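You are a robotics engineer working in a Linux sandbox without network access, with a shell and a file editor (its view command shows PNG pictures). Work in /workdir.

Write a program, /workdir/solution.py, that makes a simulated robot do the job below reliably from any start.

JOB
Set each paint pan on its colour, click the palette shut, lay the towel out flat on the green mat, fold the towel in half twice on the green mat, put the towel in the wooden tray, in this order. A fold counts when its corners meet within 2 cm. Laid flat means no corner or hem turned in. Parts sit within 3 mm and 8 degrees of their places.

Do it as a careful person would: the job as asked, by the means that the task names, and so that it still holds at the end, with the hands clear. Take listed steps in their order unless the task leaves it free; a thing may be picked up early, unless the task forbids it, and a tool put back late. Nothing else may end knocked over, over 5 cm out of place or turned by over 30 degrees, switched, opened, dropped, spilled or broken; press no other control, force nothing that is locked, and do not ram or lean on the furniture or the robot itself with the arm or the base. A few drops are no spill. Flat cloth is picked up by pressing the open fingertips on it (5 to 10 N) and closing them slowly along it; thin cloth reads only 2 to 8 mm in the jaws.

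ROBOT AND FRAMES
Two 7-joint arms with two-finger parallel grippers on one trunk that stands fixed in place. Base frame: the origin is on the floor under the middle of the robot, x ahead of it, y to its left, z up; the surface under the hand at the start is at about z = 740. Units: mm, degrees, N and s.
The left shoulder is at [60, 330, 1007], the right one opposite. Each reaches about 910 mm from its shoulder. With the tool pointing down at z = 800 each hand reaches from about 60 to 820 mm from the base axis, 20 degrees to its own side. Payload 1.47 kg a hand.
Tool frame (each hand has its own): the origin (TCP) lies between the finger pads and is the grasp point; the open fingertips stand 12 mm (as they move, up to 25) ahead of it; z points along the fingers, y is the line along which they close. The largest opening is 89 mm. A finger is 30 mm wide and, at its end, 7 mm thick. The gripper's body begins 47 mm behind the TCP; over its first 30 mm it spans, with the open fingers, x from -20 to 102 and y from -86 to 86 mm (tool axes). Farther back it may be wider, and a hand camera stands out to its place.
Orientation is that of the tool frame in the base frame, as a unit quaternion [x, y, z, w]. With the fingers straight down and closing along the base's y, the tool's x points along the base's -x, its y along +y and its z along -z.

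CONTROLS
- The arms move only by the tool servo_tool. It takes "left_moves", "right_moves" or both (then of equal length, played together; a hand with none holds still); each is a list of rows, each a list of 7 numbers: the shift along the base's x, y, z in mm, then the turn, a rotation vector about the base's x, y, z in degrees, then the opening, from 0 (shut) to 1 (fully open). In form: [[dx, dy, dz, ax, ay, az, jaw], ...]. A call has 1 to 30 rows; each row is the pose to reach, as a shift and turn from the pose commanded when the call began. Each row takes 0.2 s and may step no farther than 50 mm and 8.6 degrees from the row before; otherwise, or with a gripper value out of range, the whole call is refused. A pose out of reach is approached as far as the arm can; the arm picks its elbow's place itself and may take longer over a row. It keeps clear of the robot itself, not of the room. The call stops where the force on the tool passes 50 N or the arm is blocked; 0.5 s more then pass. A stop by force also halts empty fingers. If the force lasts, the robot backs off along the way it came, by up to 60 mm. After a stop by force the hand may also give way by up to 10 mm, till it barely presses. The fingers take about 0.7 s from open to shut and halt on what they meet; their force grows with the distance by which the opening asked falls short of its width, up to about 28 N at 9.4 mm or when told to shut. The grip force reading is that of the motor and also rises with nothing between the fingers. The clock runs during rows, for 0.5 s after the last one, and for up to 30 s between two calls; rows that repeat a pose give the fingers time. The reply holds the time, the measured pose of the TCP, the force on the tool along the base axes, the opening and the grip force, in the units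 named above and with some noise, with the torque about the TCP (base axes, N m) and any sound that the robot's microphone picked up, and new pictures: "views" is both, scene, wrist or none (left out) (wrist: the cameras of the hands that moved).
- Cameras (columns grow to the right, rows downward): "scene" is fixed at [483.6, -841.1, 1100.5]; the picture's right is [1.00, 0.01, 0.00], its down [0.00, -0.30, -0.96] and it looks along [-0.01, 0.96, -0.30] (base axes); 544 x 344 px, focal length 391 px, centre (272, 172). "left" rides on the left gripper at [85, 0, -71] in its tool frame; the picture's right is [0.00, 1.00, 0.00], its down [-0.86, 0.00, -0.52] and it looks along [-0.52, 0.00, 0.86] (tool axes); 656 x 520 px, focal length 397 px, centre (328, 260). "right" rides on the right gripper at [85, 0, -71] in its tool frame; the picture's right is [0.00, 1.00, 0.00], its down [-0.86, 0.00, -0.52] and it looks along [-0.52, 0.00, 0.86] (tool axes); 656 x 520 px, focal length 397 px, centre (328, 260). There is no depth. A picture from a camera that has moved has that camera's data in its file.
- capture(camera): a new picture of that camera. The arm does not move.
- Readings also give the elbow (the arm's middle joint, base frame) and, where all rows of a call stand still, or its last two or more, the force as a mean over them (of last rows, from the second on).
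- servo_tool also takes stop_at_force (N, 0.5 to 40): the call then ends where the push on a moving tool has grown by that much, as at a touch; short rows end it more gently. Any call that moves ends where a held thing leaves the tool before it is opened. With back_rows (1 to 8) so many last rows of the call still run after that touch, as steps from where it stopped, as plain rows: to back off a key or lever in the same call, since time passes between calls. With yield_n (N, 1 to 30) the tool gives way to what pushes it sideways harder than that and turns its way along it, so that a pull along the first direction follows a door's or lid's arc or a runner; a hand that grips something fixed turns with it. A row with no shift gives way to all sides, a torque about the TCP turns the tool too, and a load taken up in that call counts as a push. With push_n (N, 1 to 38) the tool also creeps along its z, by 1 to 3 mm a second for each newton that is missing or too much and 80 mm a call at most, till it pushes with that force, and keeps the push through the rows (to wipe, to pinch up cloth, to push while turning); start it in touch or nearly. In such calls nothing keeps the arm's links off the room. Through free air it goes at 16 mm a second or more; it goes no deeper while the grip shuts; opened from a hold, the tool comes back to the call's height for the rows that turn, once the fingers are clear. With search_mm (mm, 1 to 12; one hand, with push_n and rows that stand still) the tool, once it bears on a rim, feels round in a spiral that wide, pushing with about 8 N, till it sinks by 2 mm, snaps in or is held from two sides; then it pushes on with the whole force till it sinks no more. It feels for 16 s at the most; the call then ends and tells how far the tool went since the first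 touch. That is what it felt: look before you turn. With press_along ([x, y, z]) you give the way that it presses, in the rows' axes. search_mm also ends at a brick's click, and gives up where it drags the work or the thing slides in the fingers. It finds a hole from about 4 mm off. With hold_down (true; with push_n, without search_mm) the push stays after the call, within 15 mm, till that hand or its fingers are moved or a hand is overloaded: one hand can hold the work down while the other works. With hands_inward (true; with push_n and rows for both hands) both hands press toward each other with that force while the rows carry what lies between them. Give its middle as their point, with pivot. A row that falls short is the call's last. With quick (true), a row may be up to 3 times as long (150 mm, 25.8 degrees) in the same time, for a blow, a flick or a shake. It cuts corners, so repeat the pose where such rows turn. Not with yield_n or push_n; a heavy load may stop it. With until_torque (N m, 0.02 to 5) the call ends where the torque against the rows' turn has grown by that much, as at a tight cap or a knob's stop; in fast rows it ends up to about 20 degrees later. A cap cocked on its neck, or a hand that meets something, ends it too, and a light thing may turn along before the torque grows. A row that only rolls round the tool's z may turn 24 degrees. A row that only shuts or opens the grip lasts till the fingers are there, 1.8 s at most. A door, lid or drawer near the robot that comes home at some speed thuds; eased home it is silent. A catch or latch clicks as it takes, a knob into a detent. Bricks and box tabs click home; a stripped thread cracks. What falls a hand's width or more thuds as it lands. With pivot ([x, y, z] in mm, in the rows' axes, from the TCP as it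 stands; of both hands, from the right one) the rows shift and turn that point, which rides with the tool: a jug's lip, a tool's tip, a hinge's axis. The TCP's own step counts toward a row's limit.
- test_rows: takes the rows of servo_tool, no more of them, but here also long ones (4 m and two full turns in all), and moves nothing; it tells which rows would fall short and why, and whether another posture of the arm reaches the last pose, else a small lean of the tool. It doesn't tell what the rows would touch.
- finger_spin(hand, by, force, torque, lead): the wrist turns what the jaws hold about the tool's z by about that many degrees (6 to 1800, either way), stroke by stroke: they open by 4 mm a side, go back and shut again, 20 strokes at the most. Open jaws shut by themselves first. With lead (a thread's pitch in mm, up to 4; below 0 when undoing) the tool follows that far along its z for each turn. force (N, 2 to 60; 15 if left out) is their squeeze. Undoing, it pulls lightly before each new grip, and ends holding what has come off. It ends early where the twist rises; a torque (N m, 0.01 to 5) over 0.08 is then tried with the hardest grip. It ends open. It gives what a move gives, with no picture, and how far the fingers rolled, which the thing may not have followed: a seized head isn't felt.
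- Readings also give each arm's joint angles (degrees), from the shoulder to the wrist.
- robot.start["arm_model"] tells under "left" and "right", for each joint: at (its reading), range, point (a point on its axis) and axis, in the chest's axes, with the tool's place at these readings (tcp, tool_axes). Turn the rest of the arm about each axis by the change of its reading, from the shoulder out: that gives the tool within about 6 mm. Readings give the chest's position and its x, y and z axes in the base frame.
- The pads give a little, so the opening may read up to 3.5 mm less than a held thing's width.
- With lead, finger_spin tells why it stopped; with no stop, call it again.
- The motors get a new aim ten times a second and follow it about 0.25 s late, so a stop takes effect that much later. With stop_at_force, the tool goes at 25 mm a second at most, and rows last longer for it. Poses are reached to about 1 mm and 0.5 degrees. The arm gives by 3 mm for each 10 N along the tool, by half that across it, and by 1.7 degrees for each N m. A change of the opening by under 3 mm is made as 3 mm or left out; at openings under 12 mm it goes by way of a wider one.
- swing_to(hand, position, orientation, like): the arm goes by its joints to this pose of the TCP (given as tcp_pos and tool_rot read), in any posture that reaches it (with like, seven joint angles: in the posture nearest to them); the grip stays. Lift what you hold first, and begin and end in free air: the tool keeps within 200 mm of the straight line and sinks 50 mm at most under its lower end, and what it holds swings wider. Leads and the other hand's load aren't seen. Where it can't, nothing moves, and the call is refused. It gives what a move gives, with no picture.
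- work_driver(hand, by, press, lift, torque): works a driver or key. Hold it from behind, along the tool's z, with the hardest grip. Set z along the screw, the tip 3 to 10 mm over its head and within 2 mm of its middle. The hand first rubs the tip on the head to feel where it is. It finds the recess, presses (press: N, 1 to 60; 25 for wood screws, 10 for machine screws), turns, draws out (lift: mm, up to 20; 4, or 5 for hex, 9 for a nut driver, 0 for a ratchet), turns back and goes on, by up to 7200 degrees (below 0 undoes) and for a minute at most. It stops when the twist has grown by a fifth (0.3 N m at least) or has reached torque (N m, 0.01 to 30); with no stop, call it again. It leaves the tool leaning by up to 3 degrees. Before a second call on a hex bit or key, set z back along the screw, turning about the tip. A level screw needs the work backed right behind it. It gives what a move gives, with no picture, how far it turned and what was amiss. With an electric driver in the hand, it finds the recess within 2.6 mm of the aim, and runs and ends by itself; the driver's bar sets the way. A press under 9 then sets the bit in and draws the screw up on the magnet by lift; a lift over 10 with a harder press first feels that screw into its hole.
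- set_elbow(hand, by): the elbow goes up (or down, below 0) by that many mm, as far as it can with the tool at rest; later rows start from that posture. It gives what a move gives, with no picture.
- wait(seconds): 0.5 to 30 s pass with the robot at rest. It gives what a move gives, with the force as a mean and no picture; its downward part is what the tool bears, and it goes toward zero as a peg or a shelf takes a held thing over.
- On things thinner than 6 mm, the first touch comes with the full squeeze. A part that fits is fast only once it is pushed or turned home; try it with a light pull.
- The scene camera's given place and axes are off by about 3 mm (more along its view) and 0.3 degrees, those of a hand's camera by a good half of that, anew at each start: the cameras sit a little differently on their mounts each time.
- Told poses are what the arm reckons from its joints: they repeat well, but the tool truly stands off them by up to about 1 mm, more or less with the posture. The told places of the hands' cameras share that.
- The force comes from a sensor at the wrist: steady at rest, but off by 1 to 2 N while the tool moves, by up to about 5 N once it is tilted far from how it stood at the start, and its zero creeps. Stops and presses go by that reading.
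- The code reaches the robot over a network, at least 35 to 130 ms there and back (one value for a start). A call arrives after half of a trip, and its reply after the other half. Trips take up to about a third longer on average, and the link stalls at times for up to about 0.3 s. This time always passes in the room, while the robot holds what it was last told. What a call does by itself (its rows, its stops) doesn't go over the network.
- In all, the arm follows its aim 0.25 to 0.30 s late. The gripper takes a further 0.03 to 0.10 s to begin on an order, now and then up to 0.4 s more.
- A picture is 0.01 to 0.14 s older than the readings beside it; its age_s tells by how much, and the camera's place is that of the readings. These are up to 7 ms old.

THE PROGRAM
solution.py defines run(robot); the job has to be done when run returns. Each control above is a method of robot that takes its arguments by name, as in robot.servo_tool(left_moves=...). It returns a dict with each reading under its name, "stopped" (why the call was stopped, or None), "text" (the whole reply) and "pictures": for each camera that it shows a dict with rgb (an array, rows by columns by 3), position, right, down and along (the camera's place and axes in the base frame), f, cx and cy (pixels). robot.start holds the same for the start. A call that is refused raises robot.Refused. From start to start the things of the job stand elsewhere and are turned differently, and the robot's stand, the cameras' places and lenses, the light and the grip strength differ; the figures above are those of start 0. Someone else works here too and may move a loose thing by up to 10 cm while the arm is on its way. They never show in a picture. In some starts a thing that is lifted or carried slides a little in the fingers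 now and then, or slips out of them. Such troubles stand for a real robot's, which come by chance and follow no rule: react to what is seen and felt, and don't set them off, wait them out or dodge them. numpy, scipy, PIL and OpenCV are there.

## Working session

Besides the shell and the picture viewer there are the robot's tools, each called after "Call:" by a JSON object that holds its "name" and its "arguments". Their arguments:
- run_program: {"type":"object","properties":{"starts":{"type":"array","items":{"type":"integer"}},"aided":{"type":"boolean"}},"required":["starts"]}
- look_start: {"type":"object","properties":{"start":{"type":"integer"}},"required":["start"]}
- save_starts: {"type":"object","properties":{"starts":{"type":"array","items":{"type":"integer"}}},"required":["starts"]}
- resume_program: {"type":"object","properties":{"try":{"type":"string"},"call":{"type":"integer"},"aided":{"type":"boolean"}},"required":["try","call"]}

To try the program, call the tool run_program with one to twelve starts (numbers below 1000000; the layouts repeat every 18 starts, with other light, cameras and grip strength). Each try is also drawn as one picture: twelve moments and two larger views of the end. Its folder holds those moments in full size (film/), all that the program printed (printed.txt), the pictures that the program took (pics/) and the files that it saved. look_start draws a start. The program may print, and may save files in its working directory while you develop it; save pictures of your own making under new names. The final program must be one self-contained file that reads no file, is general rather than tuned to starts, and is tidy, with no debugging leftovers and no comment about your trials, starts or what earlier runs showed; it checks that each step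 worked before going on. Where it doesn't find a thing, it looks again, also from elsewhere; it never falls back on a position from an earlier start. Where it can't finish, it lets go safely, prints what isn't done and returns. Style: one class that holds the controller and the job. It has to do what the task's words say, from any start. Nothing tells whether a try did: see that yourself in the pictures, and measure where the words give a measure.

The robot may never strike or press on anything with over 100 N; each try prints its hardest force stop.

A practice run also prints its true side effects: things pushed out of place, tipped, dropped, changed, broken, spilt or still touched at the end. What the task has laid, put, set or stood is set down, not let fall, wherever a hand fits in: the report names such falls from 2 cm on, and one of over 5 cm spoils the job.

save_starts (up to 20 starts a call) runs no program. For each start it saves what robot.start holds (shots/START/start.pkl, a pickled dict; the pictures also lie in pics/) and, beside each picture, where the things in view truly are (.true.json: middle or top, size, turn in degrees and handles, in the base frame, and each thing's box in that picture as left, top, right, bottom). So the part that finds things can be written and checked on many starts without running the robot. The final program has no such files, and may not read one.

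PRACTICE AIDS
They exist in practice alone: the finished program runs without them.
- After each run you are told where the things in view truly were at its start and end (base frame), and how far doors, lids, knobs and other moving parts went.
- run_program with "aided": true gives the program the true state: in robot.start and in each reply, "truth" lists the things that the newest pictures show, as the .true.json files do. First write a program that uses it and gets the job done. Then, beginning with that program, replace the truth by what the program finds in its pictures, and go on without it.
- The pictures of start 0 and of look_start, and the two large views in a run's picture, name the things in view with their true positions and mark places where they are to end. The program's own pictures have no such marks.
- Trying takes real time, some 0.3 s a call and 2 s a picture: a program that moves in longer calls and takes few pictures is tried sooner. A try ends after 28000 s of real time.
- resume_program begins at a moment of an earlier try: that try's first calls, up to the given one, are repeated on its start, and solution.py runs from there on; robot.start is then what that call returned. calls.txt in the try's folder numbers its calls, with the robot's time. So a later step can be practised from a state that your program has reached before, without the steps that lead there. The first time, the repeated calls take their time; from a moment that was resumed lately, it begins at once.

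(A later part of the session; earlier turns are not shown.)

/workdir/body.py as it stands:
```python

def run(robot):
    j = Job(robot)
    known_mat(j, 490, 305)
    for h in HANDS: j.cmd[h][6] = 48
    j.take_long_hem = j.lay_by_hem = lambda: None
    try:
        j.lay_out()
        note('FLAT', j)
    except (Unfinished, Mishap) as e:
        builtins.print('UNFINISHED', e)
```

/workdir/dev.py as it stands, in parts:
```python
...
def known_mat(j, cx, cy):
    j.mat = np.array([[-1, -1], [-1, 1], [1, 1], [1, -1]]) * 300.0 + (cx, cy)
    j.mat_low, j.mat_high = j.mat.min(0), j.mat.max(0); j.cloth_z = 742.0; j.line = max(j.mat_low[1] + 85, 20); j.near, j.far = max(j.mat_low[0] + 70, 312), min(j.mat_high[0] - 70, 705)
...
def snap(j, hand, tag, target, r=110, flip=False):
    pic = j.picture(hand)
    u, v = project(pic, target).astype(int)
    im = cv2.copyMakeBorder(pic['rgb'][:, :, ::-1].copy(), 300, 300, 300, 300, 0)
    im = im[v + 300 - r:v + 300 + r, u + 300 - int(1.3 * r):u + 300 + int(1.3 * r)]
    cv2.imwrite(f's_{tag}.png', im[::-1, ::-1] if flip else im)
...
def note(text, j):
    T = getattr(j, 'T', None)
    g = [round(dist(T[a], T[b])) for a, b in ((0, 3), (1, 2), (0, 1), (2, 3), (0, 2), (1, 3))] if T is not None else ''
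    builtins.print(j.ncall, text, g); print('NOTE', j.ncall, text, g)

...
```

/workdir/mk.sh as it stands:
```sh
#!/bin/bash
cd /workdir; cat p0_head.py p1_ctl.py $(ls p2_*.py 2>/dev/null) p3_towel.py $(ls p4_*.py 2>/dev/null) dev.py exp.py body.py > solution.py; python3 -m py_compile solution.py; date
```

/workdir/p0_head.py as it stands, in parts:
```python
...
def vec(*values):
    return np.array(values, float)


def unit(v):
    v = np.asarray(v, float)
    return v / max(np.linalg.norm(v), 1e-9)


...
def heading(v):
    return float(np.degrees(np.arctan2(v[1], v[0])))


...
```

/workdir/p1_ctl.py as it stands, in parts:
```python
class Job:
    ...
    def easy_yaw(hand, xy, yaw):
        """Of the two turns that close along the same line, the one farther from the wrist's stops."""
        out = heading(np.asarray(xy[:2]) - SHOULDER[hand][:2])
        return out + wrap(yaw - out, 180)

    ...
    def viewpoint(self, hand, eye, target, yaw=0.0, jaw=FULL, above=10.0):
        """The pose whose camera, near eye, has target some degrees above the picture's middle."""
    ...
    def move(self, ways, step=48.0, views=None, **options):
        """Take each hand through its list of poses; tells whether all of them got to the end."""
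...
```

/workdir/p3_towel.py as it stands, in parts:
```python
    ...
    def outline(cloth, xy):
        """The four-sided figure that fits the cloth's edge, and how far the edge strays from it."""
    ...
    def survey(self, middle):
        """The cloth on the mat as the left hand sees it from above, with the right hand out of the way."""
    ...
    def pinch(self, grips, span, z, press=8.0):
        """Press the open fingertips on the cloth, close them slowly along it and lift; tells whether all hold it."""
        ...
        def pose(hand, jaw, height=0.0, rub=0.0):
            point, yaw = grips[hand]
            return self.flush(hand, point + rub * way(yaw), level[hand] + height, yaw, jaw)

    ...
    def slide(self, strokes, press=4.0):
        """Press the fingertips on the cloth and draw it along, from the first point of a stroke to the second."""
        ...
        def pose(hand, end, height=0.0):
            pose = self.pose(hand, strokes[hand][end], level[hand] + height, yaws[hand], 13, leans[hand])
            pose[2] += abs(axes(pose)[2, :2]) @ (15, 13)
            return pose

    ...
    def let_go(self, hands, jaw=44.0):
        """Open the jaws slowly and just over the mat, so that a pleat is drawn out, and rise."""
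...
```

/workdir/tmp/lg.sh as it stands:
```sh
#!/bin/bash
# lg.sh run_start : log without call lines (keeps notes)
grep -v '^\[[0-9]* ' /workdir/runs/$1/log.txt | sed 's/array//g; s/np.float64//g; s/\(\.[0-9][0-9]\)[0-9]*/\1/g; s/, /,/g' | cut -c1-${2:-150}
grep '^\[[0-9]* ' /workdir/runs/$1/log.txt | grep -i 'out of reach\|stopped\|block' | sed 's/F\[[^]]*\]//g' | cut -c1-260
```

```bash
cd /workdir && cat p2_paints.py
```

```text
    # ------------------------------------------------------------------ seeing the paints

    def look_down(self, xy, height, hand='right'):
        """A picture from straight above a place."""
        if self.tips(hand)[2] < self.table + 100:
            self.move({hand: self.shifted(hand, dz=60)})
        self.move({hand: self.viewpoint(hand, vec(*xy, self.table + height), vec(*xy, self.table), above=0)},
                  views='wrist')
        pic = self.picture(hand)
        self.untwist(hand)
        return pic

    def right_of_mat(self):
        """Places to look down on, one after another, for the things that lie to the right of the mat."""
        middle = vec(self.mat[:, 0].mean() + 70, self.mat_low[1] - 110)
        return [middle + shift for shift in ((0, 0), (-110, -130), (110, -130), (60, 110), (-150, 60))]

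    @staticmethod
    def whole_view(pic, z, cell=1.0):
        reach = 0.8 * (pic['position'][2] - z)
        return plan_view(pic, pic['position'][:2] - reach, pic['position'][:2] + reach, z, cell)

    def ground(self, place, along):
        """The height of what the palette or its lid lies on, at points along it; an end may be on the mat."""
        ends = [2.0 * self.on_mat(placed(place, (end, 0)), 2) for end in (-LID[0] / 2, LID[0] / 2)]
        return self.table + np.interp(along, (-LID[0] / 2, LID[0] / 2), ends)

    def fit_palette(self, pic, guess):
        """The palette's place, from the edges of its white frame and of its empty wells."""
        frame = border(FRAME, gap=2.0)
        edges = np.concatenate([frame] + [frame[frame[:, 2] != 0]] * 2 + [
            border(WELL, (PITCH * (k - WELLS // 2), 0), 2.0) * (1, 1, -1, -1) for k in range(self.filled, WELLS)])
        white = np.log(pic['rgb'].min(2) + 25.0) / 0.6
        return fit_edges(pic, white, edges, guess, self.ground(guess, edges[:, 0]) + FRAME_TOP, (4.0, 2.0),
                         wall=FRAME_TOP - PAN_SEAT)

    def find_palette(self, pic):
        rgb, seen, xy = self.whole_view(pic, self.table + FRAME_TOP, 1.5)
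        white = np.where(seen, rgb.min(2), np.median(rgb.min(2)[seen]))
        grid = np.stack(np.meshgrid(*[np.arange(-92, 93, 1.5)] * 2, indexing='ij'), -1)
        found = []
        for yaw in np.arange(0, 180, 3):
            along, across = abs(grid @ way(yaw)), abs(grid @ way(yaw + 90))
            frame = (along < FRAME[0] / 2) & (across < FRAME[1] / 2)
            frame &= ~((across < WELL[1] / 2) & (abs(wrap(along, PITCH)) < WELL[0] / 2) & (along < WELLS * PITCH / 2))
            rest = (along < FRAME[0] / 2 + 4) & (across < FRAME[1] / 2 + 5) & ~frame
            match = cv2.filter2D(white, -1, (frame / frame.sum() - rest / rest.sum()).astype(np.float32))
            found.append((match.max(), *xy.reshape(-1, 2)[match.argmax()], yaw))
        _, x, y, yaw = max(found)
        near = 90.0 if self.palette is None else self.palette[2]
        yaw = near + wrap(yaw - near, 180)
        place, score = max((self.fit_palette(pic, vec(*placed(vec(x, y, yaw), (shift, 0)), yaw))
                            for shift in (-PITCH, 0, PITCH)), key=lambda fit: fit[1])
        print('palette', place.round(1), round(score, 2))
        return place if score > 0.35 else None

    def survey_palette(self):
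        """Find the palette and look at it from close by; returns that picture."""
        spots = self.right_of_mat()
        for spot in spots if self.palette is None else [None] + spots:
            place = self.palette if spot is None else self.find_palette(self.look_down(spot, 430))
            if place is not None:
                pic = self.look_down(place[:2] - (10, 0), 230 + 10 * self.filled)
                place = self.find_palette(pic)
            if place is not None:
                self.palette = place
                return pic
        raise Unfinished('the palette was not found')

    def well(self, k):
        return vec(*placed(self.palette, (PITCH * (k - WELLS // 2), 0)), self.palette[2])

    def well_floor(self, k):
        return self.ground(self.palette, PITCH * (k - WELLS // 2)) + PAN_SEAT

    def over_palette(self, xy, margin):
        local = placed(vec(0, 0, -self.palette[2]), xy[:2] - self.palette[:2])
        return (abs(local) < np.divide(LID, 2) + margin).all()

    def read_marks(self):
        """Note the colour in each empty well and the frame's white; its known size tells how the camera sits."""
        pic = self.survey_palette()
        self.sunk['right'] = max(np.arange(-8.0, 9), key=lambda d: self.fit_palette(
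            dict(pic, position=pic['position'] + d * pic['along']), self.palette)[1])
        pic['position'] += self.sunk['right'] * pic['along']
        self.palette = self.fit_palette(pic, self.palette)[0]
        print('sunk', self.sunk)
        self.marks = [colour_at(pic, self.well(k), (8, 16), self.well_floor(k)) for k in range(WELLS)]
        strip = vec(*placed(self.palette, (0, (FRAME[1] + WELL[1]) / 4)), self.palette[2])
        self.white = colour_at(pic, strip, (150, 1), self.table + FRAME_TOP)
        tints = chroma(pic['rgb'][pic['clear']])
        self.grey = np.median(tints[(abs(tints) < 0.2).all(1)], axis=0)
        print('marks', np.array(self.marks).tolist(), self.white)

    def unlike(self, colour, k):
        """How far a paint's hue is from that of a well; glare makes paint paler but leaves its hue."""
        paint, mark = (c / self.white - (c / self.white).mean() for c in (colour, self.marks[k]))
        if np.linalg.norm(mark) < 0.08:
            return np.linalg.norm(paint) / 0.08
        return dist(unit(paint), unit(mark)) / 0.35 + max(0.0, 0.1 - np.linalg.norm(paint)) / 0.03

    @staticmethod
    def fit_pan(pic, guess, z, slack=(3.0, 9.0)):
        """A pan's place from the edges of its paint, how well they fit, and the paint's colour."""
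        colour = colour_at(pic, guess, (8, 16), z)
        apart = np.linalg.norm(pic['rgb'] - colour.astype(np.float32), axis=-1)
        place, score = fit_edges(pic, -np.minimum(apart / 50, 1.5), border(SLAB), guess, z, slack)
        return place, score, colour_at(pic, place, (10, 20), z)

    @staticmethod
    def fit_held_pan(pic, guess, z):
        """The place of the pan in the fingers, whose foot is at z, from the white side that faces the camera."""
        edges = np.array([row for y in np.linspace(-11, 11, 12) for row in ((8.3, y, 1, 0, 0), (7.0, y, -1, 0, 13.6))]
                         + [(8.0, 15 * s, 0, s, h) for h in np.linspace(7, 13, 7) for s in (-1, 1)])
        white = np.log(pic['rgb'].min(2) + 25.0) / 0.4
        return fit_edges(dict(pic, clear=True), white, edges[:, :4], guess, z + edges[:, 4], (7.0, 5.0), 0.5)

    def has_rim(self, pic, place, z, colour):
        """Whether a patch of colour has a pan's white rim round it."""
        ring = placed(place, border(np.add(SLAB, 1.6))[:, :2])
        px = project(pic, np.column_stack([ring, np.full(len(ring), z - 0.7)])).astype(np.float32) - 0.5
        rim = np.median(cv2.remap(pic['rgb'], px[None], None, cv2.INTER_LINEAR).min(2))
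        grey = np.ptp(colour) < 0.2 * colour.max()
        return rim > max((1.5 if grey else 0.85) * colour.min(), 0.5 * self.white.min())

    def find_pans(self, pic):
        """Even patches of a pan's size with a white rim: their places, colours and how well their edges fit."""
        z = self.table + PAN_TOP
        rgb, seen, xy = self.whole_view(pic, z, 0.7)
        smooth = cv2.GaussianBlur(rgb, (0, 0), 1.0)
        steep = np.sqrt(sum(cv2.Sobel(smooth, -1, *d) ** 2 for d in ((0, 1), (1, 0))).sum(2)) / 8
        pans = []
        for level in (14, 9, 6, 4):
            for guess in boxes(opened(seen & (steep < level), 2), xy, np.subtract(SLAB, 3), 4.5):
                if all(dist(guess[:2], pan[0][:2]) > 10 for pan in pans):
                    place, score, colour = self.fit_pan(pic, guess, z)
                    if score > 0.28 and self.has_rim(pic, place, z, colour):
                        pans.append((place, colour, score))
        return pans

    def locate_pans(self):
        """Where the pans for the empty wells are; they are sought on the palette itself last of all."""
        wells, pans = range(self.filled, WELLS), []

        def match(pans):
            cost = np.array([[min(self.unlike(colour, k) - score, 3.0) for _, colour, score in pans] for k in wells])
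            print(cost.round(1).min(1) if pans else None, len(pans))
            return {wells[a]: pans[b][0] for a, b in zip(*optimize.linear_sum_assignment(cost)) if cost[a, b] < 1.0}

        for spot in self.right_of_mat():
            pans += [pan for pan in self.find_pans(self.look_down(spot, 400))
                     if not self.over_palette(pan[0], 0) and all(dist(pan[0][:2], other[0][:2]) > 12 for other in pans)]
            if len(match(pans)) == len(wells):
                return match(pans)
        return {**match(self.find_pans(self.look_down(self.palette[:2], 260))), **match(pans)}

    def is_seated(self, pic, k):
        z = self.well_floor(k) + PAN_TOP
        place, score, colour = self.fit_pan(pic, self.well(k), z, (3.0, 6.0))
        print('well', k, (place - self.well(k)).round(1), round(score, 2), colour, round(self.unlike(colour, k), 1))
        return (score > 0.33 and self.has_rim(pic, place, z, colour) and self.unlike(colour, k) < 1.2
                and dist(place[:2], self.well(k)[:2]) < 4 and abs(place[2] - self.palette[2]) < 7)

    def count_seated(self):
        """How many wells, from the first on, hold their pans; one that should but seems not to gets a second look."""
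        pic = self.survey_palette()
        for k in range(WELLS):
            if not self.is_seated(pic, k):
                if k >= self.filled or not self.is_seated(self.look_down(self.well(k)[:2], 220), k):
                    return k
        return WELLS

    def find_toppled(self, near, height):
        """The white patch of a pan's size that is nearest to a place: its place, turned its long way, and length."""
        pic = self.look_down(near[:2], height)
        rgb, seen, xy = plan_view(pic, near[:2] - height / 2, near[:2] + height / 2, self.table + 20, 0.5)
        light = rgb.min(2)
        white = seen & (light > (np.percentile(light[seen], 60) + np.percentile(light[seen], 99.9)) / 2)
        labels, count = ndimage.label(opened(white & (light > 0.8 * rgb.max(2)), 9))
        found = []
        for k in range(count):
            middle, sides, yaw = cv2.minAreaRect(xy[labels == k + 1].astype(np.float32))
            if 15 < max(sides) < 42 and min(sides) < 30:
                found.append((vec(*middle, yaw + 90 * (sides[0] > sides[1])), max(sides)))
        print('toppled', found)
        return min(found, key=lambda patch: dist(patch[0][:2], near[:2]), default=(None, None))

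    def teal(self, rgb):
        """About 1 on the lid and 0 on the table, the mat and whatever is white."""
        tint = chroma(rgb) - chroma(self.white)
        return np.clip(np.minimum((tint[..., 0] - 0.1) / 0.4, (0.11 - tint[..., 1]) / 0.14), 0, 1)

    def fit_lid(self, pic, guess, z, slack):
        return fit_edges(pic, 1.5 * self.teal(pic['rgb']), border(LID, gap=2.0), guess, z - 1, slack, 1.0, LID_TOP - 2)

    def locate_lid(self):
        z = self.table + LID_TOP
        for spot in self.right_of_mat():
            pic = self.look_down(spot - (0, 80), 400)
            rgb, seen, xy = self.whole_view(pic, z)
            teal = opened(seen & (self.teal(cv2.blur(rgb, (3, 3))) > 0.5), 6)
            for guess in boxes(teal, xy, np.add(LID, 4), 18):
                place, score = self.fit_lid(pic, guess, z, (9.0, 3.0))
                print('lid', guess.round(1), place.round(1), round(score, 2))
                if score > 0.2:
                    return place
        raise Unfinished('the lid was not found')

    # ------------------------------------------------------------------ handling the pans and the lid

    def holding(self, place, z, hold):
        """The right hand's pose that brings the thing in it to a place, with the fingertips at the height z."""
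        yaw = place[2] - hold[2]
        return self.pose('right', placed(vec(*place[:2], yaw), -hold[:2]), z, yaw,
                         lean=placed(vec(0, 0, yaw), hold[3:]))

    def hold_on(self, place):
        """How a thing at this place sits in the right hand: its place and the tool's lean, in the hand's frame."""
        pose = self.measured('right')
        back = vec(0, 0, -pose[3])
        tips = pose[:3] + axes(pose)[:, 2] * ahead(self.cmd['right'][6])
        return vec(*placed(back, place[:2] - tips[:2]), wrap(place[2] - pose[3], 180),
                   *placed(back, self.cmd['right'][4:6]))

    def lower(self, pose, force):
        """Feel the right hand's way down to a pose; returns how far above it the hand met something."""
        self.move({'right': pose}, step=3.0, stop_at_force=force)
        return self.measured('right')[2] - pose[2] + 0.3 * max(0.0, self.force('right')[2] - force)

    def feel(self, xy, yaw, high, low):
        """The height at which the right hand's shut fingertips meet something, coming down from high."""
        self.move({'right': [self.pose('right', xy, high + 20, yaw, 0), self.pose('right', xy, high, yaw, 0)]})
        return low + self.lower(self.pose('right', xy, low), 3)

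    def hover(self, place, height, jaw, unsure):
        """Look at a thing from close by; returns the height of its foot, which is felt where it is unsure."""
        foot = self.table + sum(self.on_mat(place[:2], margin) for margin in (-8, 8))
        self.move({'right': self.shifted('right', dz=max(0.0, self.table + 58 - self.tips('right')[2]))})
        if unsure:
            top = self.feel(place[:2], place[2], self.table + height + 30, self.table + height - 3)
            foot = top - height - 1 if top > foot + height + 3.5 else foot
        self.move({'right': self.pose('right', place[:2], foot + height + 44, place[2], jaw)}, views='wrist')
        return foot

    def grasp(self, xy, z, yaw, width, known=True):
        """From above, take a thing of this width, or of about this width, between the right hand's fingertips."""
        jaw, self.gripped = width + 10, width
        self.move({'right': [self.pose('right', xy, z + 22, yaw, jaw)]})
        if not self.move({'right': self.pose('right', xy, z, yaw, jaw)}, step=6, stop_at_force=6):
            raise Mishap('something is in the way of the fingers')
        rise = ahead(width) - ahead(jaw)
        self.move({'right': [self.shifted('right', dz=rise, jaw=j) for j in (jaw, width - 12 if known else 1)]})
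        self.gripped = width if known else max(self.opening('right'), 16)
        self.check_grip()
        if z < self.table + 11:
            self.taken = self.cmd['right'].copy()

    def check_grip(self):
        if not -5 < self.opening('right') - self.gripped < 2.5:
            raise Mishap('the fingers do not hold it')

    def release(self):
        jaw = max(self.gripped, self.opening('right')) + 9 if self.cmd['right'][6] < self.gripped else None
        self.move({'right': [self.shifted('right', dz=0.5, jaw=jaw), self.shifted('right', dz=45, jaw=jaw)]}, step=25)

    def seat(self, place, z, hold, short, force):
        """Lower what the right hand holds into its place, trying a little to the sides where it meets a rim."""
        rim = 0.0
        for offset in ((0, 0), (1.3, 0), (-1.3, 0), (0, 1.4), (0, -1.4), (2.6, 0), (-2.6, 0),
                       (2, 1.8), (2, -1.8), (-2, 1.8), (-2, -1.8)):
            pose = self.holding(vec(*placed(place, self.bias + offset), place[2]), z, hold)
            above = pose + vec(0, 0, max(2 * short + 5, rim + 3), 0, 0, 0, 0)
            self.move({'right': [self.shifted('right', dz=3 * any(offset)), above, above]}, step=12)
            self.check_grip()
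            left = self.lower(pose - vec(0, 0, 1, 0, 0, 0, 0), force) - 1
            print('seat', offset, round(left, 1))
            self.check_grip()
            if left < max(short, rim - 2 * short):
                self.bias = 0.9 * self.bias + 0.6 * vec(*offset)
                return
            rim = max(rim, left)
        self.bias = vec(0, 0)
        raise Mishap('it does not go in')

    def put_back(self):
        """After a mishap: set down what the right hand may still hold where it was taken, and draw the hand up."""
        if 0 < self.cmd['right'][6] < self.opening('right') - 5 and self.taken is not None:
            pose = vec(*self.taken[:6], self.cmd['right'][6])
            above = pose + vec(0, 0, 28, 0, 0, 0, 0)
            self.move({'right': [self.shifted('right', dz=max(0.0, above[2] - self.cmd['right'][2])), above]})
            self.lower(pose, 4)
        self.release()

    def set_pan(self, k, place, unsure):
        """Take the pan at a place by its ends and set it into its well, with the fingers clear of the pan before."""
        out = heading(place[:2] - SHOULDER['right'][:2]) + 50
        place = vec(*place[:2], out + wrap(place[2] - out, 180))
        foot = self.hover(place, PAN_TOP, 40, unsure)
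        place, score, colour = self.fit_pan(self.picture('right'), place, foot + PAN_TOP, (5.0, 9.0))
        print('near', k, place.round(1), round(score, 2), colour)
        if score < 0.25 or self.unlike(colour, k) > 1.5:
            raise Mishap('the pan is not where it was seen')
        self.grasp(placed(place, (6.0 * (k > 0), 0)), foot + 7.5, place[2], PAN_LENGTH)
        hold, high = self.hold_on(place), max(self.table + 35, foot + 18)
        self.move({'right': [self.shifted('right', dz=high - foot - 7.5), self.holding(self.well(k), high, hold)]},
                  step=[30, 40], views='wrist')
        self.check_grip()
        pic, pose = self.picture('right'), self.measured('right')
        place, score = self.fit_held_pan(pic, vec(*self.well(k)[:2], pose[3]), pose[2] - ahead(PAN_LENGTH) - 7.5)
        palette, fit = self.fit_palette(pic, self.palette)
        print('held', place.round(1), round(score, 2), 'palette', palette.round(1), round(fit, 2), hold.round(1), self.hold_on(place).round(1))
        if min(fit, score) < 0.35:
            raise Mishap('the pan or its well is not where it should be')
        self.palette = palette
        self.seat(self.well(k), self.well_floor(k) + 7.5, self.hold_on(place), 2.4, 4)
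        self.release()

    def turn_upright(self, near):
        """Roll a toppled pan over on the mat, face by face, until it shows its paint."""
        spot = self.mat_low + (230, 90)
        for _ in range(5):
            place, _ = self.find_toppled(near, 330)
            place, length = (None, None) if place is None else self.find_toppled(place, 200)
            if place is None:
                return
            yaw = 50 + wrap(place[2] - 50, 180)
            top = self.feel(place[:2], yaw, self.table + 55, self.table + 10)
            self.move({'right': self.shifted('right', dz=15)})
            self.grasp(place[:2] + 5 * way(yaw), top - 10, yaw, length + 2, known=False)
            rolled = [self.pose('right', spot, self.table + z, 15, lean=65 * way(15)) for z in (30, 17.5)]
            high = max(self.table + 33, top + 5)
            self.move({'right': [self.shifted('right', dz=high - top + 10), self.pose('right', spot, high, 15), rolled[0]]})
            self.lower(rolled[1], 3)
            self.release()
            near = spot

    def fill_palette(self):
        """Set the pans into their wells, from one end of the palette to the other."""
        self.read_marks()
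        doubtful, lost = None, self.palette
        for _ in range(10):
            places = self.locate_pans()
            try:
                if self.filled not in places:
                    self.turn_upright(lost)
                while self.filled in places:
                    self.set_pan(self.filled, places[self.filled], self.filled == doubtful)
                    self.filled += 1
            except Mishap as mishap:
                print('MISHAP', mishap)
                lost = self.tips('right')
                self.put_back()
            self.filled = doubtful = self.count_seated()
            if self.filled == WELLS:
                return
        raise Unfinished('not every pan is in its well')

    def put_lid_on(self, place, unsure):
        """Take the lid, look at the palette from both sides with the lid in the hand, and lower it on."""
        out = heading(place[:2] - SHOULDER['right'][:2]) + 30
        place = vec(*place[:2], out + wrap(place[2] - out, 180))
        foot = self.hover(vec(*placed(place, (15, 0)), place[2]), LID_TOP, 62, unsure)
        place, score = self.fit_lid(self.picture('right'), place, foot + LID_TOP, (7.0, 3.0))
        print('lid near', place.round(1), score)
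        if score < 0.25:
            raise Mishap('the lid is not where it was seen')
        self.grasp(placed(place, (15, 0)), foot + 8, place[2], LID[1])
        hold, high, sights = self.hold_on(place), max(self.table + 39, foot + 20), []
        self.move({'right': self.shifted('right', dz=high - foot - 8)}, step=30)
        for side in (-66, 66):
            beside = vec(*placed(self.palette, (0, side)), self.palette[2])
            self.move({'right': self.holding(beside, high, hold)}, step=40, views='wrist')
            self.check_grip()
            pic = self.picture('right')
            palette, fit = self.fit_palette(pic, self.palette)
            place, score = self.fit_lid(pic, beside, self.measured('right')[2] - ahead(LID[1]) + LID_TOP - 8, (7.0, 4.0))
            print('held', place.round(1), round(score, 2), 'palette', palette.round(1), round(fit, 2), hold.round(1), self.hold_on(place).round(1))
            if min(fit, score) < 0.25:
                raise Mishap('the lid or the palette is not where it should be')
            sights.append(palette)
        self.palette, self.bias = np.mean(sights, axis=0), vec(0, 0)
        self.seat(self.palette, self.well_floor(WELLS // 2) + 8, self.hold_on(place), 5.0, 8)
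        self.release()

    def press_lid(self):
        """Press the lid that lies on the palette until it has snapped home."""
        for along, push in ((0, 26), (-45, 26), (45, 26), (0, 38)):
            top = self.ground(self.palette, along) + PAN_SEAT + LID_TOP
            proud = self.feel(placed(self.palette, (along, 0)), self.palette[2], top + 13, top - 4) - top
            print('lid top', proud)
            if -3 < proud < 9:
                self.move({'right': [self.cmd['right']] * 7}, push_n=push)
            self.move({'right': self.shifted('right', dz=30)})
            if not -3 < proud < 9:
                break
            if proud < 3 and ('snap' in self.heard or 'click' in self.heard or push > 30):
                return
        raise Mishap('the lid does not snap shut')

    def shut_palette(self):
        self.taken = None
        for turn in range(6):
            place, self.heard = self.locate_lid(), ''
            try:
                if turn and not self.over_palette(place, 25):
                    self.survey_palette()
                self.put_lid_on(place, turn > 0)
                return self.press_lid()
            except Mishap as mishap:
                print('MISHAP', mishap)
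                self.put_back()
        raise Unfinished('the palette is not shut')
```

```bash
cd /workdir && cat p4_fold.py; cat tmp/body_towel.py; ./mk.sh
```

```text
    # ------------------------------------------------------------------ folding the towel and putting it away

    def fold_lengthwise(self, quad, start):
        """Lift the towel by the middles of its short hems and lay it down doubled, with the right hand at start."""
        ends = {'right': quad[:2].mean(0), 'left': quad[2:].mean(0)}
        yaw = heading(ends['left'] - ends['right'])
        for span in (46, 54, 60):
            if self.pinch({hand: (ends[hand] - SIDE[hand] * 16 * way(yaw), yaw) for hand in HANDS
                           if not self.has_cloth(hand)}, span, self.cloth_z):
                break
        else:
            raise Mishap('the hems cannot be pinched up')
        half, across = dist(*ends.values()) / 2 - 14.5, way(SLANT + 90)
        middle = start + half * way(SLANT)

        def both(middle, yaw, height, lean):
            return {hand: self.pose(hand, middle + SIDE[hand] * half * way(yaw), self.cloth_z + height, yaw,
                                    lean=lean * way(yaw + 90), give=way(yaw + 90)) for hand in HANDS}

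        for poses, step in (
                ([both(quad.mean(0), yaw, 155, 0)] * 2 + [both(middle + 165 * across, SLANT, 155, 25)] * 3, 30),
                ([both(middle + 130 * across, SLANT, 120, 25), both(middle + 35 * across, SLANT, 30, 30),
                  both(middle, SLANT, 9, 30)], 22)):
            self.carry({hand: [pose[hand] for pose in poses] for hand in HANDS}, step=step)
        self.let_go(['left'], 22)
        self.pat(middle + half * way(SLANT) + 122 * across, 2.5)

    def hand_over(self, start):
        """Raise the strip's end by its crease, so that the left hand can take the doubled hem by its faces."""
        crease = vec(*(start + 22 * way(SLANT)), self.cloth_z + 100)
        inward, down = hem_axes(20, 45)
        hem = crease - 16 * inward + 78 * down
        raised = aimed(crease, down, inward, 0, SLANT)
        inward, down = hem_axes(32, 45)

        def bite(depth, jaw, lift=0.0):
            tips = hem + (0, 0, lift) + (depth + ahead(jaw) - ahead(0)) * inward
            return aimed(tips, inward, -down, jaw, SLANT - 90)

        self.carry({'right': raised,
                    'left': [self.pose('left', start + 250 * way(SLANT + 90) + 120 * way(SLANT), 930, SLANT - 45, 50),
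                             self.pose('left', start + 170 * way(SLANT + 90), 880, SLANT - 60, 50), bite(-55, 50, 15)]})
        self.move({'left': [bite(-45, 50)] * 3}, views='wrist')
        self.carry({'left': [bite(20, jaw) for jaw in (50, 50, 25, 0, 0)]}, step=25, views='wrist')
        loose = self.shifted('right', jaw=16)
        self.move({'right': [loose, loose - vec(*(35 * axes(loose)[:, 2]), 0, 0, 0, 0),
                             self.pose('right', start + (40, -110), 930, 0, 16)]}, step=[30, 30, 48])

    def fold_across(self):
        """Turn the strip's end over like a page and lay its corners on those of the far end."""
        base, along, across = self.tips('left')[:2], way(SLANT), way(SLANT + 90)

        def page(run, side, height, tilt):
            inward, down = hem_axes(tilt, 0)
            return aimed(vec(*(base + run * along + side * across), self.cloth_z + height), inward, -down, 0, SLANT - 90)

        self.carry({'left': [page(0, 22, 70, 38), page(0, 22, 130, 60), page(15, 22, 185, 80), page(80, 22, 178, 85)]},
                   step=24, views='wrist')
        cloth, bare, xy = self.cloth_view('left', lift=3.0)
        points = xy[cloth & grown(bare, 1)] - base
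        points = points[np.linalg.norm(points - 284 * along - 60 * across, axis=1) < 70]
        if not len(points):
            raise Mishap('the far end of the towel is not where it should be')
        corner = points[np.argmax(points @ (along + across))]
        run, side = corner @ along - 20, corner @ across - 49
        print('far corner', base + corner, run, side)
        self.carry({'left': [page(run - 90, side, 135, 110), page(run - 25, side, 70, 125), page(run, side, 15, 132)]},
                   step=20, views='wrist')
        loose = self.shifted('left', jaw=13)
        self.move({'left': [loose, loose, loose + vec(*(22 * along), 12, 0, 0, 0, 0),
                            self.pose('left', base + run * along, self.cloth_z + 90, jaw=13)]}, step=[20, 20, 15, 40])
        self.pat(base + corner - 18 * along - 22 * across, 5)
        return base + corner - 100 * along - 75 * across

    def pat(self, point, thickness):
        """Press corners that stand up down with the left hand's fingertips."""
        poses = [self.pose('left', point, self.cloth_z + height, SLANT - 90, 13)
                 for height in (60, 25, thickness, thickness, 50)]
        self.move({'left': poses}, step=[48, 30, 10, 10, 25])

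    def check_packet(self, middle):
        """The middle of the folded towel's last crease, and the way from there to its corners."""
        cloth, _, xy = self.survey(middle)
        points = xy[cloth]
        if len(points) < 20000:
            raise Mishap('the folded towel is not where it should be')
        yaw = SLANT + wrap(cv2.minAreaRect(points.astype(np.float32))[2] - SLANT, 90)
        run, side = points @ way(yaw), points @ way(yaw + 90)
        print('packet', yaw, np.ptp(run), np.ptp(side), len(points))
        if not (185 < np.ptp(run) < 225 and 135 < np.ptp(side) < 175):
            raise Mishap('the folds are not even')
        middle = np.percentile(side, (2, 98)).mean()
        return run[abs(side - middle) < 15].min() * way(yaw) + middle * way(yaw + 90), yaw

    def locate_tray(self):
        """The tray's place, turned so that it points to the mat."""
        for spot in [self.mat_low + (190, -150)] + self.right_of_mat():
            rgb, seen, xy = self.whole_view(self.look_down(spot, 430), self.table + TRAY_TOP, 2.0)
            tint = chroma(cv2.blur(rgb, (3, 3))) - self.grey
            wood = opened(closed(opened(seen & (tint[..., 0] < -0.1) & (tint[..., 1] > 0.08), 1), 3), 5)
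            self.show(rgb, wood, seen)
            for place in boxes(wood, xy, TRAY, 22):
                print('tray', place)
                return vec(*place[:2], 90 + wrap(place[2] - 90, 180))
        raise Unfinished('the tray was not found')

    def tow(self, crease, yaw, tray):
        """Bite the folded towel's crease and tow it, with its corners trailing, off the mat and into the tray."""
        turn, inner = self.easy_yaw('right', crease, yaw + 90) - yaw, crease + 27 * way(yaw)

        def bite(jaw, height, rub=0.0):
            return self.pose('right', inner - jaw / 2 * way(yaw) + rub * way(yaw + 90),
                             self.cloth_z + height + 2.8 - jaw / 32, yaw + turn, jaw, lean=3.6 * way(yaw))

        def towing(xy, height, back, lean):
            return self.pose('right', xy, self.cloth_z + height, yaw + turn + wrap(back - yaw), 0, lean=lean * way(back))

        self.move({'right': [bite(44, 80), bite(44, 25), bite(44, 8)] + [bite(44, 0)] * 3,
                   'left': self.parked('left')}, step=[48] + [30] * 5)
        height = -np.clip(0.3 * (3 - self.force('right')[2]), -4, 2)
        self.carry({'right': [bite(jaw, height, 0.6 * (-1) ** k) for k, jaw in enumerate((44, 36, 28, 20, 13, 0, 0, 0))]})
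        ends = [inner + 130 * way(yaw), placed(tray, (140, 0))]
        bend = dist(*ends) / 2.6
        tail = interpolate.CubicHermiteSpline((0, 1), ends, [-3 * bend * way(yaw), -3 * bend * way(tray[2])])
        self.carry({'right': [towing(tail(t) + 130 * unit(tail(t, 1)), min(60, 20 + 160 * t), heading(-tail(t, 1)),
                                     min(40, 10 + 96 * t)) for t in np.linspace(0, 1, 9)]}, step=36, views='wrist')
        self.carry({'right': [towing(placed(tray, (run, 0)), height, tray[2], lean)
                              for run, height, lean in ((-28, 50, 40), (-78, 22, 35), (-78, 15, 35))]}, step=24)
        loose, back = self.shifted('right', jaw=16), -way(tray[2])
        self.move({'right': [loose, loose, loose + vec(*(18 * back), 22, 0, 0, 0, 0),
                             loose + vec(*(45 * back), 90, 0, 0, 0, 0)]}, step=[20, 20, 15, 40])

    def check_tray(self, tray):
        self.move({'right': self.pose('right', placed(tray, (0, -130)), self.table + 280, tray[2], 30)})
        self.untwist('right')
        cloth, xy = self.towel_view(tray[:2] + (60, 0))
        points = placed(vec(0, 0, -tray[2]), xy[cloth] - tray[:2])
        print('in tray', len(points) * 4, points.min(0), points.max(0))
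        if len(points) < 6000 or (abs(points) > np.divide(TRAY, 2) + 3).any():
            raise Mishap('the towel does not lie folded in the tray')

    def fold_towel(self, quad):
        start = vec(420, np.clip(self.mat_low[1] + 125, 60, 140))
        self.fold_lengthwise(quad, start)
        self.hand_over(start)
        return self.check_packet(self.fold_across())

    def stow_towel(self, crease, yaw):
        tray = self.locate_tray()
        self.tow(crease, yaw, tray)
        self.check_tray(tray)

    def tidy_towel(self):
        """Lay the towel out, fold it and put it away; after a mishap, begin again from wherever it lies."""
        spots = [self.mat_low + (450, -100), vec(450, self.line + 130), self.mat_low + (190, -100)]
        for _ in range(6):
            try:
                self.take_towel(spots + self.right_of_mat())
                quad = self.lay_out()
                note('FLAT', self)
                packet = self.fold_towel(quad)
                note('FOLDED', self)
                return self.stow_towel(*packet)
            except Mishap as mishap:
                note(f'MISHAP {mishap}', self)
                self.set_down()
                spots = [vec(450, self.line + 130), self.mat_low + (190, -100), self.mat_low + (450, -100)]
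        raise Unfinished('the towel does not lie folded in the tray')

def run(robot):
    j = Job(robot)
    j.find_mat(); grey(j)
    try:
        j.tidy_towel()
        note('DONE', j)
    except (Unfinished, Mishap) as e:
        builtins.print('UNFINISHED', e)
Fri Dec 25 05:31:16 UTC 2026
```

Call:
{"name": "resume_program", "arguments": {"try": "064_start4", "call": 94, "aided": true}}

```text
start 4: the program ran to its end; ended at 287 s after 20 calls; force stops 0; side effects: none; picture: runs/065_start4/film.png
truly, at the start (base frame, mm): pocket palette middle [471.0, -124.0, 745.0], turned -91.0 degrees; paint pan middle [542.0, -45.0, 747.0], turned -80.0 degrees; paint pan middle [534.0, -91.0, 747.0], turned -100.0 degrees; paint pan middle [532.0, -135.0, 747.0], turned -87.0 degrees; paint pan middle [559.0, -180.0, 747.0], turned -37.0 degrees; paint pan middle [628.0, -9.0, 749.0], turned 30.0 degrees; paint pan middle [602.0, -98.0, 747.0], turned -64.0 degrees; paint pan middle [612.0, -195.0, 747.0], turned 14.0 degrees; palette lid middle [548.0, -273.0, 750.0], turned -13.0 degrees; towel middle [777.0, -121.0, 758.0], its own corners [[770.0, -95.0, 741.0], [818.0, -230.0, 741.0], [799.0, -145.0, 783.0], [694.0, 4.0, 741.0]], 25% lying open; green mat top [490.0, 305.0, 742.0], turned 90.0 degrees; cloth tray top [318.0, -150.0, 745.0], turned -90.0 degrees; wooden tray middle [318.0, -150.0, 752.0], turned -90.0 degrees
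truly, at the end (base frame, mm): pocket palette middle [471.0, -124.0, 745.0], turned -91.0 degrees; paint pan middle [542.0, -45.0, 747.0], turned -80.0 degrees; paint pan middle [534.0, -91.0, 747.0], turned -100.0 degrees; paint pan middle [532.0, -135.0, 747.0], turned -87.0 degrees; paint pan middle [559.0, -180.0, 747.0], turned -37.0 degrees; paint pan middle [628.0, -9.0, 749.0], turned 30.0 degrees; paint pan middle [602.0, -98.0, 747.0], turned -64.0 degrees; paint pan middle [612.0, -195.0, 747.0], turned 14.0 degrees; palette lid middle [548.0, -273.0, 750.0], turned -13.0 degrees; towel middle [421.0, 239.0, 743.0], its own corners [[295.0, 25.0, 743.0], [316.0, 385.0, 743.0], [543.0, 454.0, 743.0], [588.0, 63.0, 743.0]], 98% lying open; green mat top [490.0, 305.0, 742.0], turned 90.0 degrees; cloth tray top [318.0, -150.0, 745.0], turned -90.0 degrees; wooden tray middle [318.0, -150.0, 752.0], turned -90.0 degrees
1 sides [399. 265. 395. 174.] 48 [251, 57, 377, 380, 420, 369]
5 sides [389. 295. 396. 286.] 44 [290, 181, 356, 382, 455, 411]
8 sides [391. 293. 399. 294.] 38 [295, 232, 360, 394, 495, 418]
11 sides [391. 293. 399. 296.] 38 [296, 235, 355, 397, 496, 417]
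14 sides [396. 293. 398. 296.] 38 [296, 237, 359, 395, 496, 421]
17 sides [393. 294. 398. 295.] 38 [296, 236, 357, 395, 494, 420]
20 sides [397. 294. 396. 295.] 37 [295, 237, 361, 394, 496, 422]
UNFINISHED the towel does not come to lie flat
```

```bash
cd /workdir && ls runs/065_start4; cat tmp/mo.py; python3 tmp/mo.py tmp/m.png 4 0.6 runs/065_start4/v0*.png; tmp/lg.sh 065_start4 200
```

```text
calls.txt
film
film.png
log.txt
pics
printed.txt
solution.py
v01_1.png
v02_4.png
v03_8.png
v04_11.png
v05_14.png
v06_17.png
v07_20.png
import sys,cv2,numpy as np,glob,os
# usage: mo.py out cols scale files...
out,cols,sc=sys.argv[1],int(sys.argv[2]),float(sys.argv[3])
ims=[]
for f in sys.argv[4:]:
    im=cv2.imread(f)
    im=cv2.resize(im,None,fx=sc,fy=sc,interpolation=cv2.INTER_AREA if sc<1 else cv2.INTER_CUBIC)
    cv2.putText(im,os.path.basename(f)[:-4],(4,14),0,0.5,(0,255,255),1)
    ims.append(im)
H=max(i.shape[0] for i in ims);W=max(i.shape[1] for i in ims)
rows=(len(ims)+cols-1)//cols
M=np.zeros((H*rows,W*cols,3),np.uint8)
for k,im in enumerate(ims):
    r,c=divmod(k,cols);M[r*H:r*H+im.shape[0],c*W:c*W+im.shape[1]]=im
cv2.imwrite(out,M)
    TOWEL [[300,42,746],[351,416,743],[396,451,743],[544,101,743]] 0.68 770.0 [251,57,377,380,420,369]
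NOTE 1 sides [399. 265. 395. 174.] 48 [251,57,377,380,420,369]
smooth {'left': ([403.,446.]),'right': ([523.,116.])} [705.         258.01] -22.98 21812
    TOWEL [[440,73,743],[519,420,743],[698,448,743],[730,67,743]] 0.93 756.0 [290,181,356,382,455,411]
NOTE 5 sides [389. 295. 396. 286.] 44 [290,181,356,382,455,411]
smooth {'left': ([513.,438.]),'right': ([461., 90.])} [312. 225.] -50.95 3944
    TOWEL [[293,25,745],[320,384,743],[541,453,743],[586,62,743]] 0.97 755.0 [295,232,360,394,495,418]
NOTE 8 sides [391. 293. 399. 294.] 38 [295,232,360,394,495,418]
smooth {'left': ([522.,430.]),'right': ([565., 78.])} [705. 225.] -51.87 2767
    TOWEL [[427,28,745],[494,377,743],[724,425,743],[723,28,743]] 0.98 753.0 [296,235,355,397,496,417]
NOTE 11 sides [391. 293. 399. 296.] 38 [296,235,355,397,496,417]
smooth {'left': ([491.,398.]),'right': ([448., 47.])} [312. 225.] -51.01 2224
    TOWEL [[294,26,744],[316,384,743],[542,455,743],[588,63,743]] 0.98 752.0 [296,237,359,395,496,421]
NOTE 14 sides [396. 293. 398. 296.] 38 [296,237,359,395,496,421]
smooth {'left': ([526.,433.]),'right': ([567., 79.])} [705. 225.] -50.92 2035
    TOWEL [[427,26,744],[491,377,743],[723,422,743],[723,27,743]] 0.98 752.0 [296,236,357,395,494,420]
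NOTE 17 sides [393. 294. 398. 295.] 38 [296,236,357,395,494,420]
smooth {'left': ([491.,398.]),'right': ([447., 45.])} [312. 225.] -50.84 2053
    TOWEL [[295,25,743],[316,385,743],[543,454,743],[588,63,743]] 0.98 751.0 [295,237,361,394,496,422]
NOTE 20 sides [397. 294. 396. 295.] 37 [295,237,361,394,496,422]
```

View /workdir/tmp/m.png

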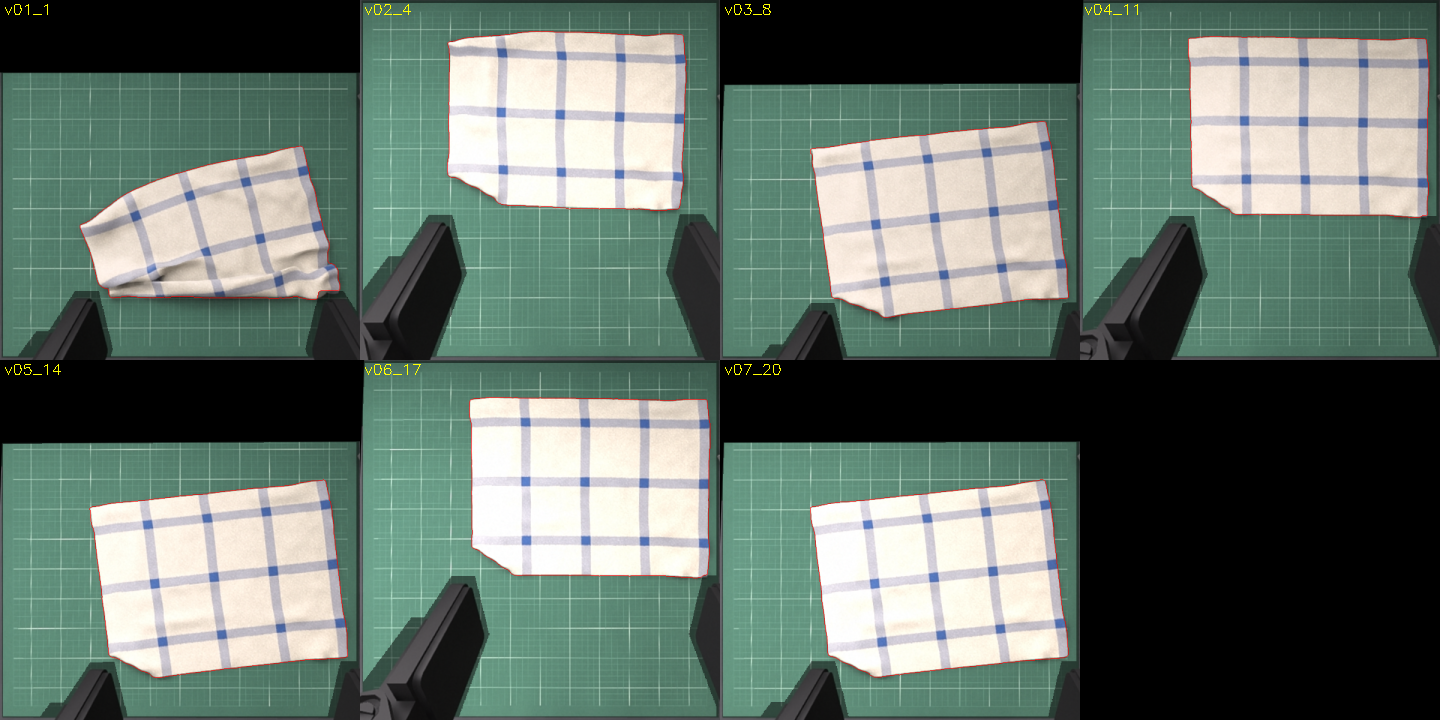

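```bash
cd /workdir && tail -22 runs/065_start4/calls.txt | cut -c1-100; cat tmp/ed.py; cat tmp/lg.sh; tail -8 runs/065_start4/log.txt | cut -c1-330
```

```text
93 209.9 s servo_tool
94 213.6 s servo_tool
95 217.7 s servo_tool
96 221.5 s servo_tool
97 226.8 s servo_tool
98 230.3 s servo_tool
99 233.2 s swing_to
100 236.7 s servo_tool
101 240.7 s servo_tool
102 243.5 s servo_tool
103 247.3 s servo_tool
104 251.1 s servo_tool
105 254.5 s servo_tool
106 258.1 s servo_tool
107 261.9 s servo_tool
108 264.9 s servo_tool
109 268.7 s servo_tool
110 273.3 s servo_tool
111 276.2 s servo_tool
112 279.9 s servo_tool
113 283.7 s servo_tool
114 286.5 s servo_tool
import re
class Ed:
    def __init__(self,f): self.f=f; self.s=open(f).read()
    def sub(self,a,b):
        assert self.s.count(a)==1,(self.s.count(a),a)
        self.s=self.s.replace(a,b); self.save()
    def repl(self,name,new):
        m=re.search(r'(    @staticmethod\n)?    def '+name+r'\(.*?(?=\n    def |\n    @static|\n    # ---|\Z)',self.s,re.S)
        self.s=self.s[:m.start()]+(new.strip('\n')+'\n' if new.strip() else '')+self.s[m.end()+(0 if new.strip() else 1):]; self.save()
    def save(self): open(self.f,'w').write(self.s)
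#!/bin/bash
# lg.sh run_start : log without call lines (keeps notes)
grep -v '^\[[0-9]* ' /workdir/runs/$1/log.txt | sed 's/array//g; s/np.float64//g; s/\(\.[0-9][0-9]\)[0-9]*/\1/g; s/, /,/g' | cut -c1-${2:-150}
grep '^\[[0-9]* ' /workdir/runs/$1/log.txt | grep -i 'out of reach\|stopped\|block' | sed 's/F\[[^]]*\]//g' | cut -c1-260
    TOWEL [[427, 26, 744], [491, 377, 743], [723, 422, 743], [723, 27, 743]] 0.98 752.0 [296, 236, 357, 395, 494, 420]
NOTE 17 sides [393. 294. 398. 295.] 38 [296, 236, 357, 395, 494, 420]
smooth {'left': array([491., 398.]), 'right': array([447.,  45.])} [312. 225.] -50.844124962754506 2053
[18 servo t=279.9 +3.7 real 5] l 492 397.7 769.4 -2.3 0.1 -0.2 13.3 F[-0.7,-0.3,5.2] g0 q[31,19,-38,135,23,31,-28] r 447.5 45.8 768.8 -0.1 0.1 0.2 11.9 F[-0.6,-0.3,4.3] g0 q[26,31,18,111,-15,39,54]
[19 servo t=283.7 +3.8 real 11] l 312.1 403.9 811.7 -2.3 0.2 -0.1 13.3 F[-0.2,0.2,-0.1] g0 q[18,-30,-42,168,-31,39,3] r 312.2 45.5 811.5 0 0.1 0.2 11.9 F[0.0,0.1,-0.1] g0 q[28,12,27,131,-9,37,62]
[20 servo t=286.5 +2.8 real 4] l 335.7 224.4 1109 0.1 28.5 -0.1 88.6 F[0.5,0.4,0.2] g0 q[29,-57,1,146,-13,67,32] r 419.6 -194.9 1064.6 0.1 -0.1 0.3 31.3 F[0.2,0.4,0.2] g0 q[11,-18,7,119,2,78,18]
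    TOWEL [[295, 25, 743], [316, 385, 743], [543, 454, 743], [588, 63, 743]] 0.98 751.0 [295, 237, 361, 394, 496, 422]
NOTE 20 sides [397. 294. 396. 295.] 37 [295, 237, 361, 394, 496, 422]
```

```bash
cd /workdir && cat > body.py <<'EOF'

def tuck(j, middle):
    cloth, _, xy = j.survey(middle)
    quad, stray = j.outline(cloth, xy)
    pts = xy[cloth]
    d = [np.linalg.norm(pts - c, axis=1) for c in quad]
    k = int(np.argmax([x.min() for x in d]))
    fold = pts[d[k].argmin()]
    note(f'stray {stray:.0f} k {k} fold {fold} depth {d[k].min():.0f}', j)
    return fold, unit(fold - quad[k]), d[k].min(), quad

def run(robot):
    j = Job(robot)
    known_mat(j, 490, 305)
    fold, n, depth, quad = tuck(j, vec(580, 225))
    j.slide({'left': (fold + 16 * n, fold + (16 + 80) * n)}, 5)
    tuck(j, vec(580, 225))
EOF
./mk.sh
```

```text
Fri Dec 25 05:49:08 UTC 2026
```

Call:
{"name": "resume_program", "arguments": {"try": "065_start4", "call": 111, "aided": true}}

```text
start 4: the program ran to its end; ended at 285 s after 4 calls; force stops 0; side effects: none; picture: runs/066_start4/film.png
truly, at the start (base frame, mm): pocket palette middle [471.0, -124.0, 745.0], turned -91.0 degrees; paint pan middle [542.0, -45.0, 747.0], turned -80.0 degrees; paint pan middle [534.0, -91.0, 747.0], turned -100.0 degrees; paint pan middle [532.0, -135.0, 747.0], turned -87.0 degrees; paint pan middle [559.0, -180.0, 747.0], turned -37.0 degrees; paint pan middle [628.0, -9.0, 749.0], turned 30.0 degrees; paint pan middle [602.0, -98.0, 747.0], turned -64.0 degrees; paint pan middle [612.0, -195.0, 747.0], turned 14.0 degrees; palette lid middle [548.0, -273.0, 750.0], turned -13.0 degrees; towel middle [777.0, -121.0, 758.0], its own corners [[770.0, -95.0, 741.0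], [818.0, -230.0, 741.0], [799.0, -145.0, 783.0], [694.0, 4.0, 741.0]], 25% lying open; green mat top [490.0, 305.0, 742.0], turned 90.0 degrees; cloth tray top [318.0, -150.0, 745.0], turned -90.0 degrees; wooden tray middle [318.0, -150.0, 752.0], turned -90.0 degrees
truly, at the end (base frame, mm): pocket palette middle [471.0, -124.0, 745.0], turned -91.0 degrees; paint pan middle [542.0, -45.0, 747.0], turned -80.0 degrees; paint pan middle [534.0, -91.0, 747.0], turned -100.0 degrees; paint pan middle [532.0, -135.0, 747.0], turned -87.0 degrees; paint pan middle [559.0, -180.0, 747.0], turned -37.0 degrees; paint pan middle [628.0, -9.0, 749.0], turned 30.0 degrees; paint pan middle [602.0, -98.0, 747.0], turned -64.0 degrees; paint pan middle [612.0, -195.0, 747.0], turned 14.0 degrees; palette lid middle [548.0, -273.0, 750.0], turned -13.0 degrees; towel middle [585.0, 217.0, 745.0], its own corners [[427.0, 27.0, 744.0], [554.0, 333.0, 743.0], [723.0, 422.0, 743.0], [723.0, 27.0, 743.0]], 88% lying open; green mat top [490.0, 305.0, 742.0], turned 90.0 degrees; cloth tray top [318.0, -150.0, 745.0], turned -90.0 degrees; wooden tray middle [318.0, -150.0, 752.0], turned -90.0 degrees
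1 stray 38 k 3 fold [463. 395.] depth 38 [296, 236, 357, 395, 494, 420]
4 stray 99 k 3 fold [527. 354.] depth 99 [296, 191, 331, 395, 494, 350]
```

```bash
cd /workdir && cat > exp.py <<'EOF'

def tuck(j, middle):
    cloth, _, xy = j.survey(middle)
    quad, stray = j.outline(cloth, xy)
    pts = xy[cloth]
    d = [np.linalg.norm(pts - c, axis=1) for c in quad]
    k = int(np.argmax([x.min() for x in d]))
    fold = pts[d[k].argmin()]
    note(f'stray {stray:.0f} k {k} fold {fold} depth {d[k].min():.0f}', j)
    return fold, unit(fold - quad[k]), d[k].min(), quad
EOF
cat > body.py <<'EOF'

def run(robot):
    j = Job(robot)
    known_mat(j, 490, 305)
    fold, n, depth, quad = tuck(j, vec(580, 225))
    h = 'left'
    p = fold + (depth + 28) * n
    yaw = j.easy_yaw(h, p, heading(n) + 90)
    j.move({'right': j.viewpoint('right', vec(330, 130, 900), vec(*fold, 770), yaw=50, above=0)})
    j.pinch({h: (p, yaw)}, 40, j.cloth_z)
    L = 2 * depth + 28
    for run, z in ((-15, 0.5 * L), (-40, L - 10), (-50, L + 20), (-10, L - 15), (25, 0.5 * L), (55, 20), (60, 2)):
        j.move({h: [j.pose(h, p + run * n, j.cloth_z + z, yaw)] * 3, 'right': j.cmd['right']}, step=20, views='wrist')
        note(f'{run} {z:.0f} {j.T[1].round()} {((j.T[1][:2] - p) @ n).round()}', j)
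        snap(j, 'right', f'{j.ncall}', vec(*p, 780), 150)
    j.let_go([h], 44)
    cloth, _, xy = j.survey(vec(580, 225))
EOF
./mk.sh
```

```text
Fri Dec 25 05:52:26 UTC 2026
```

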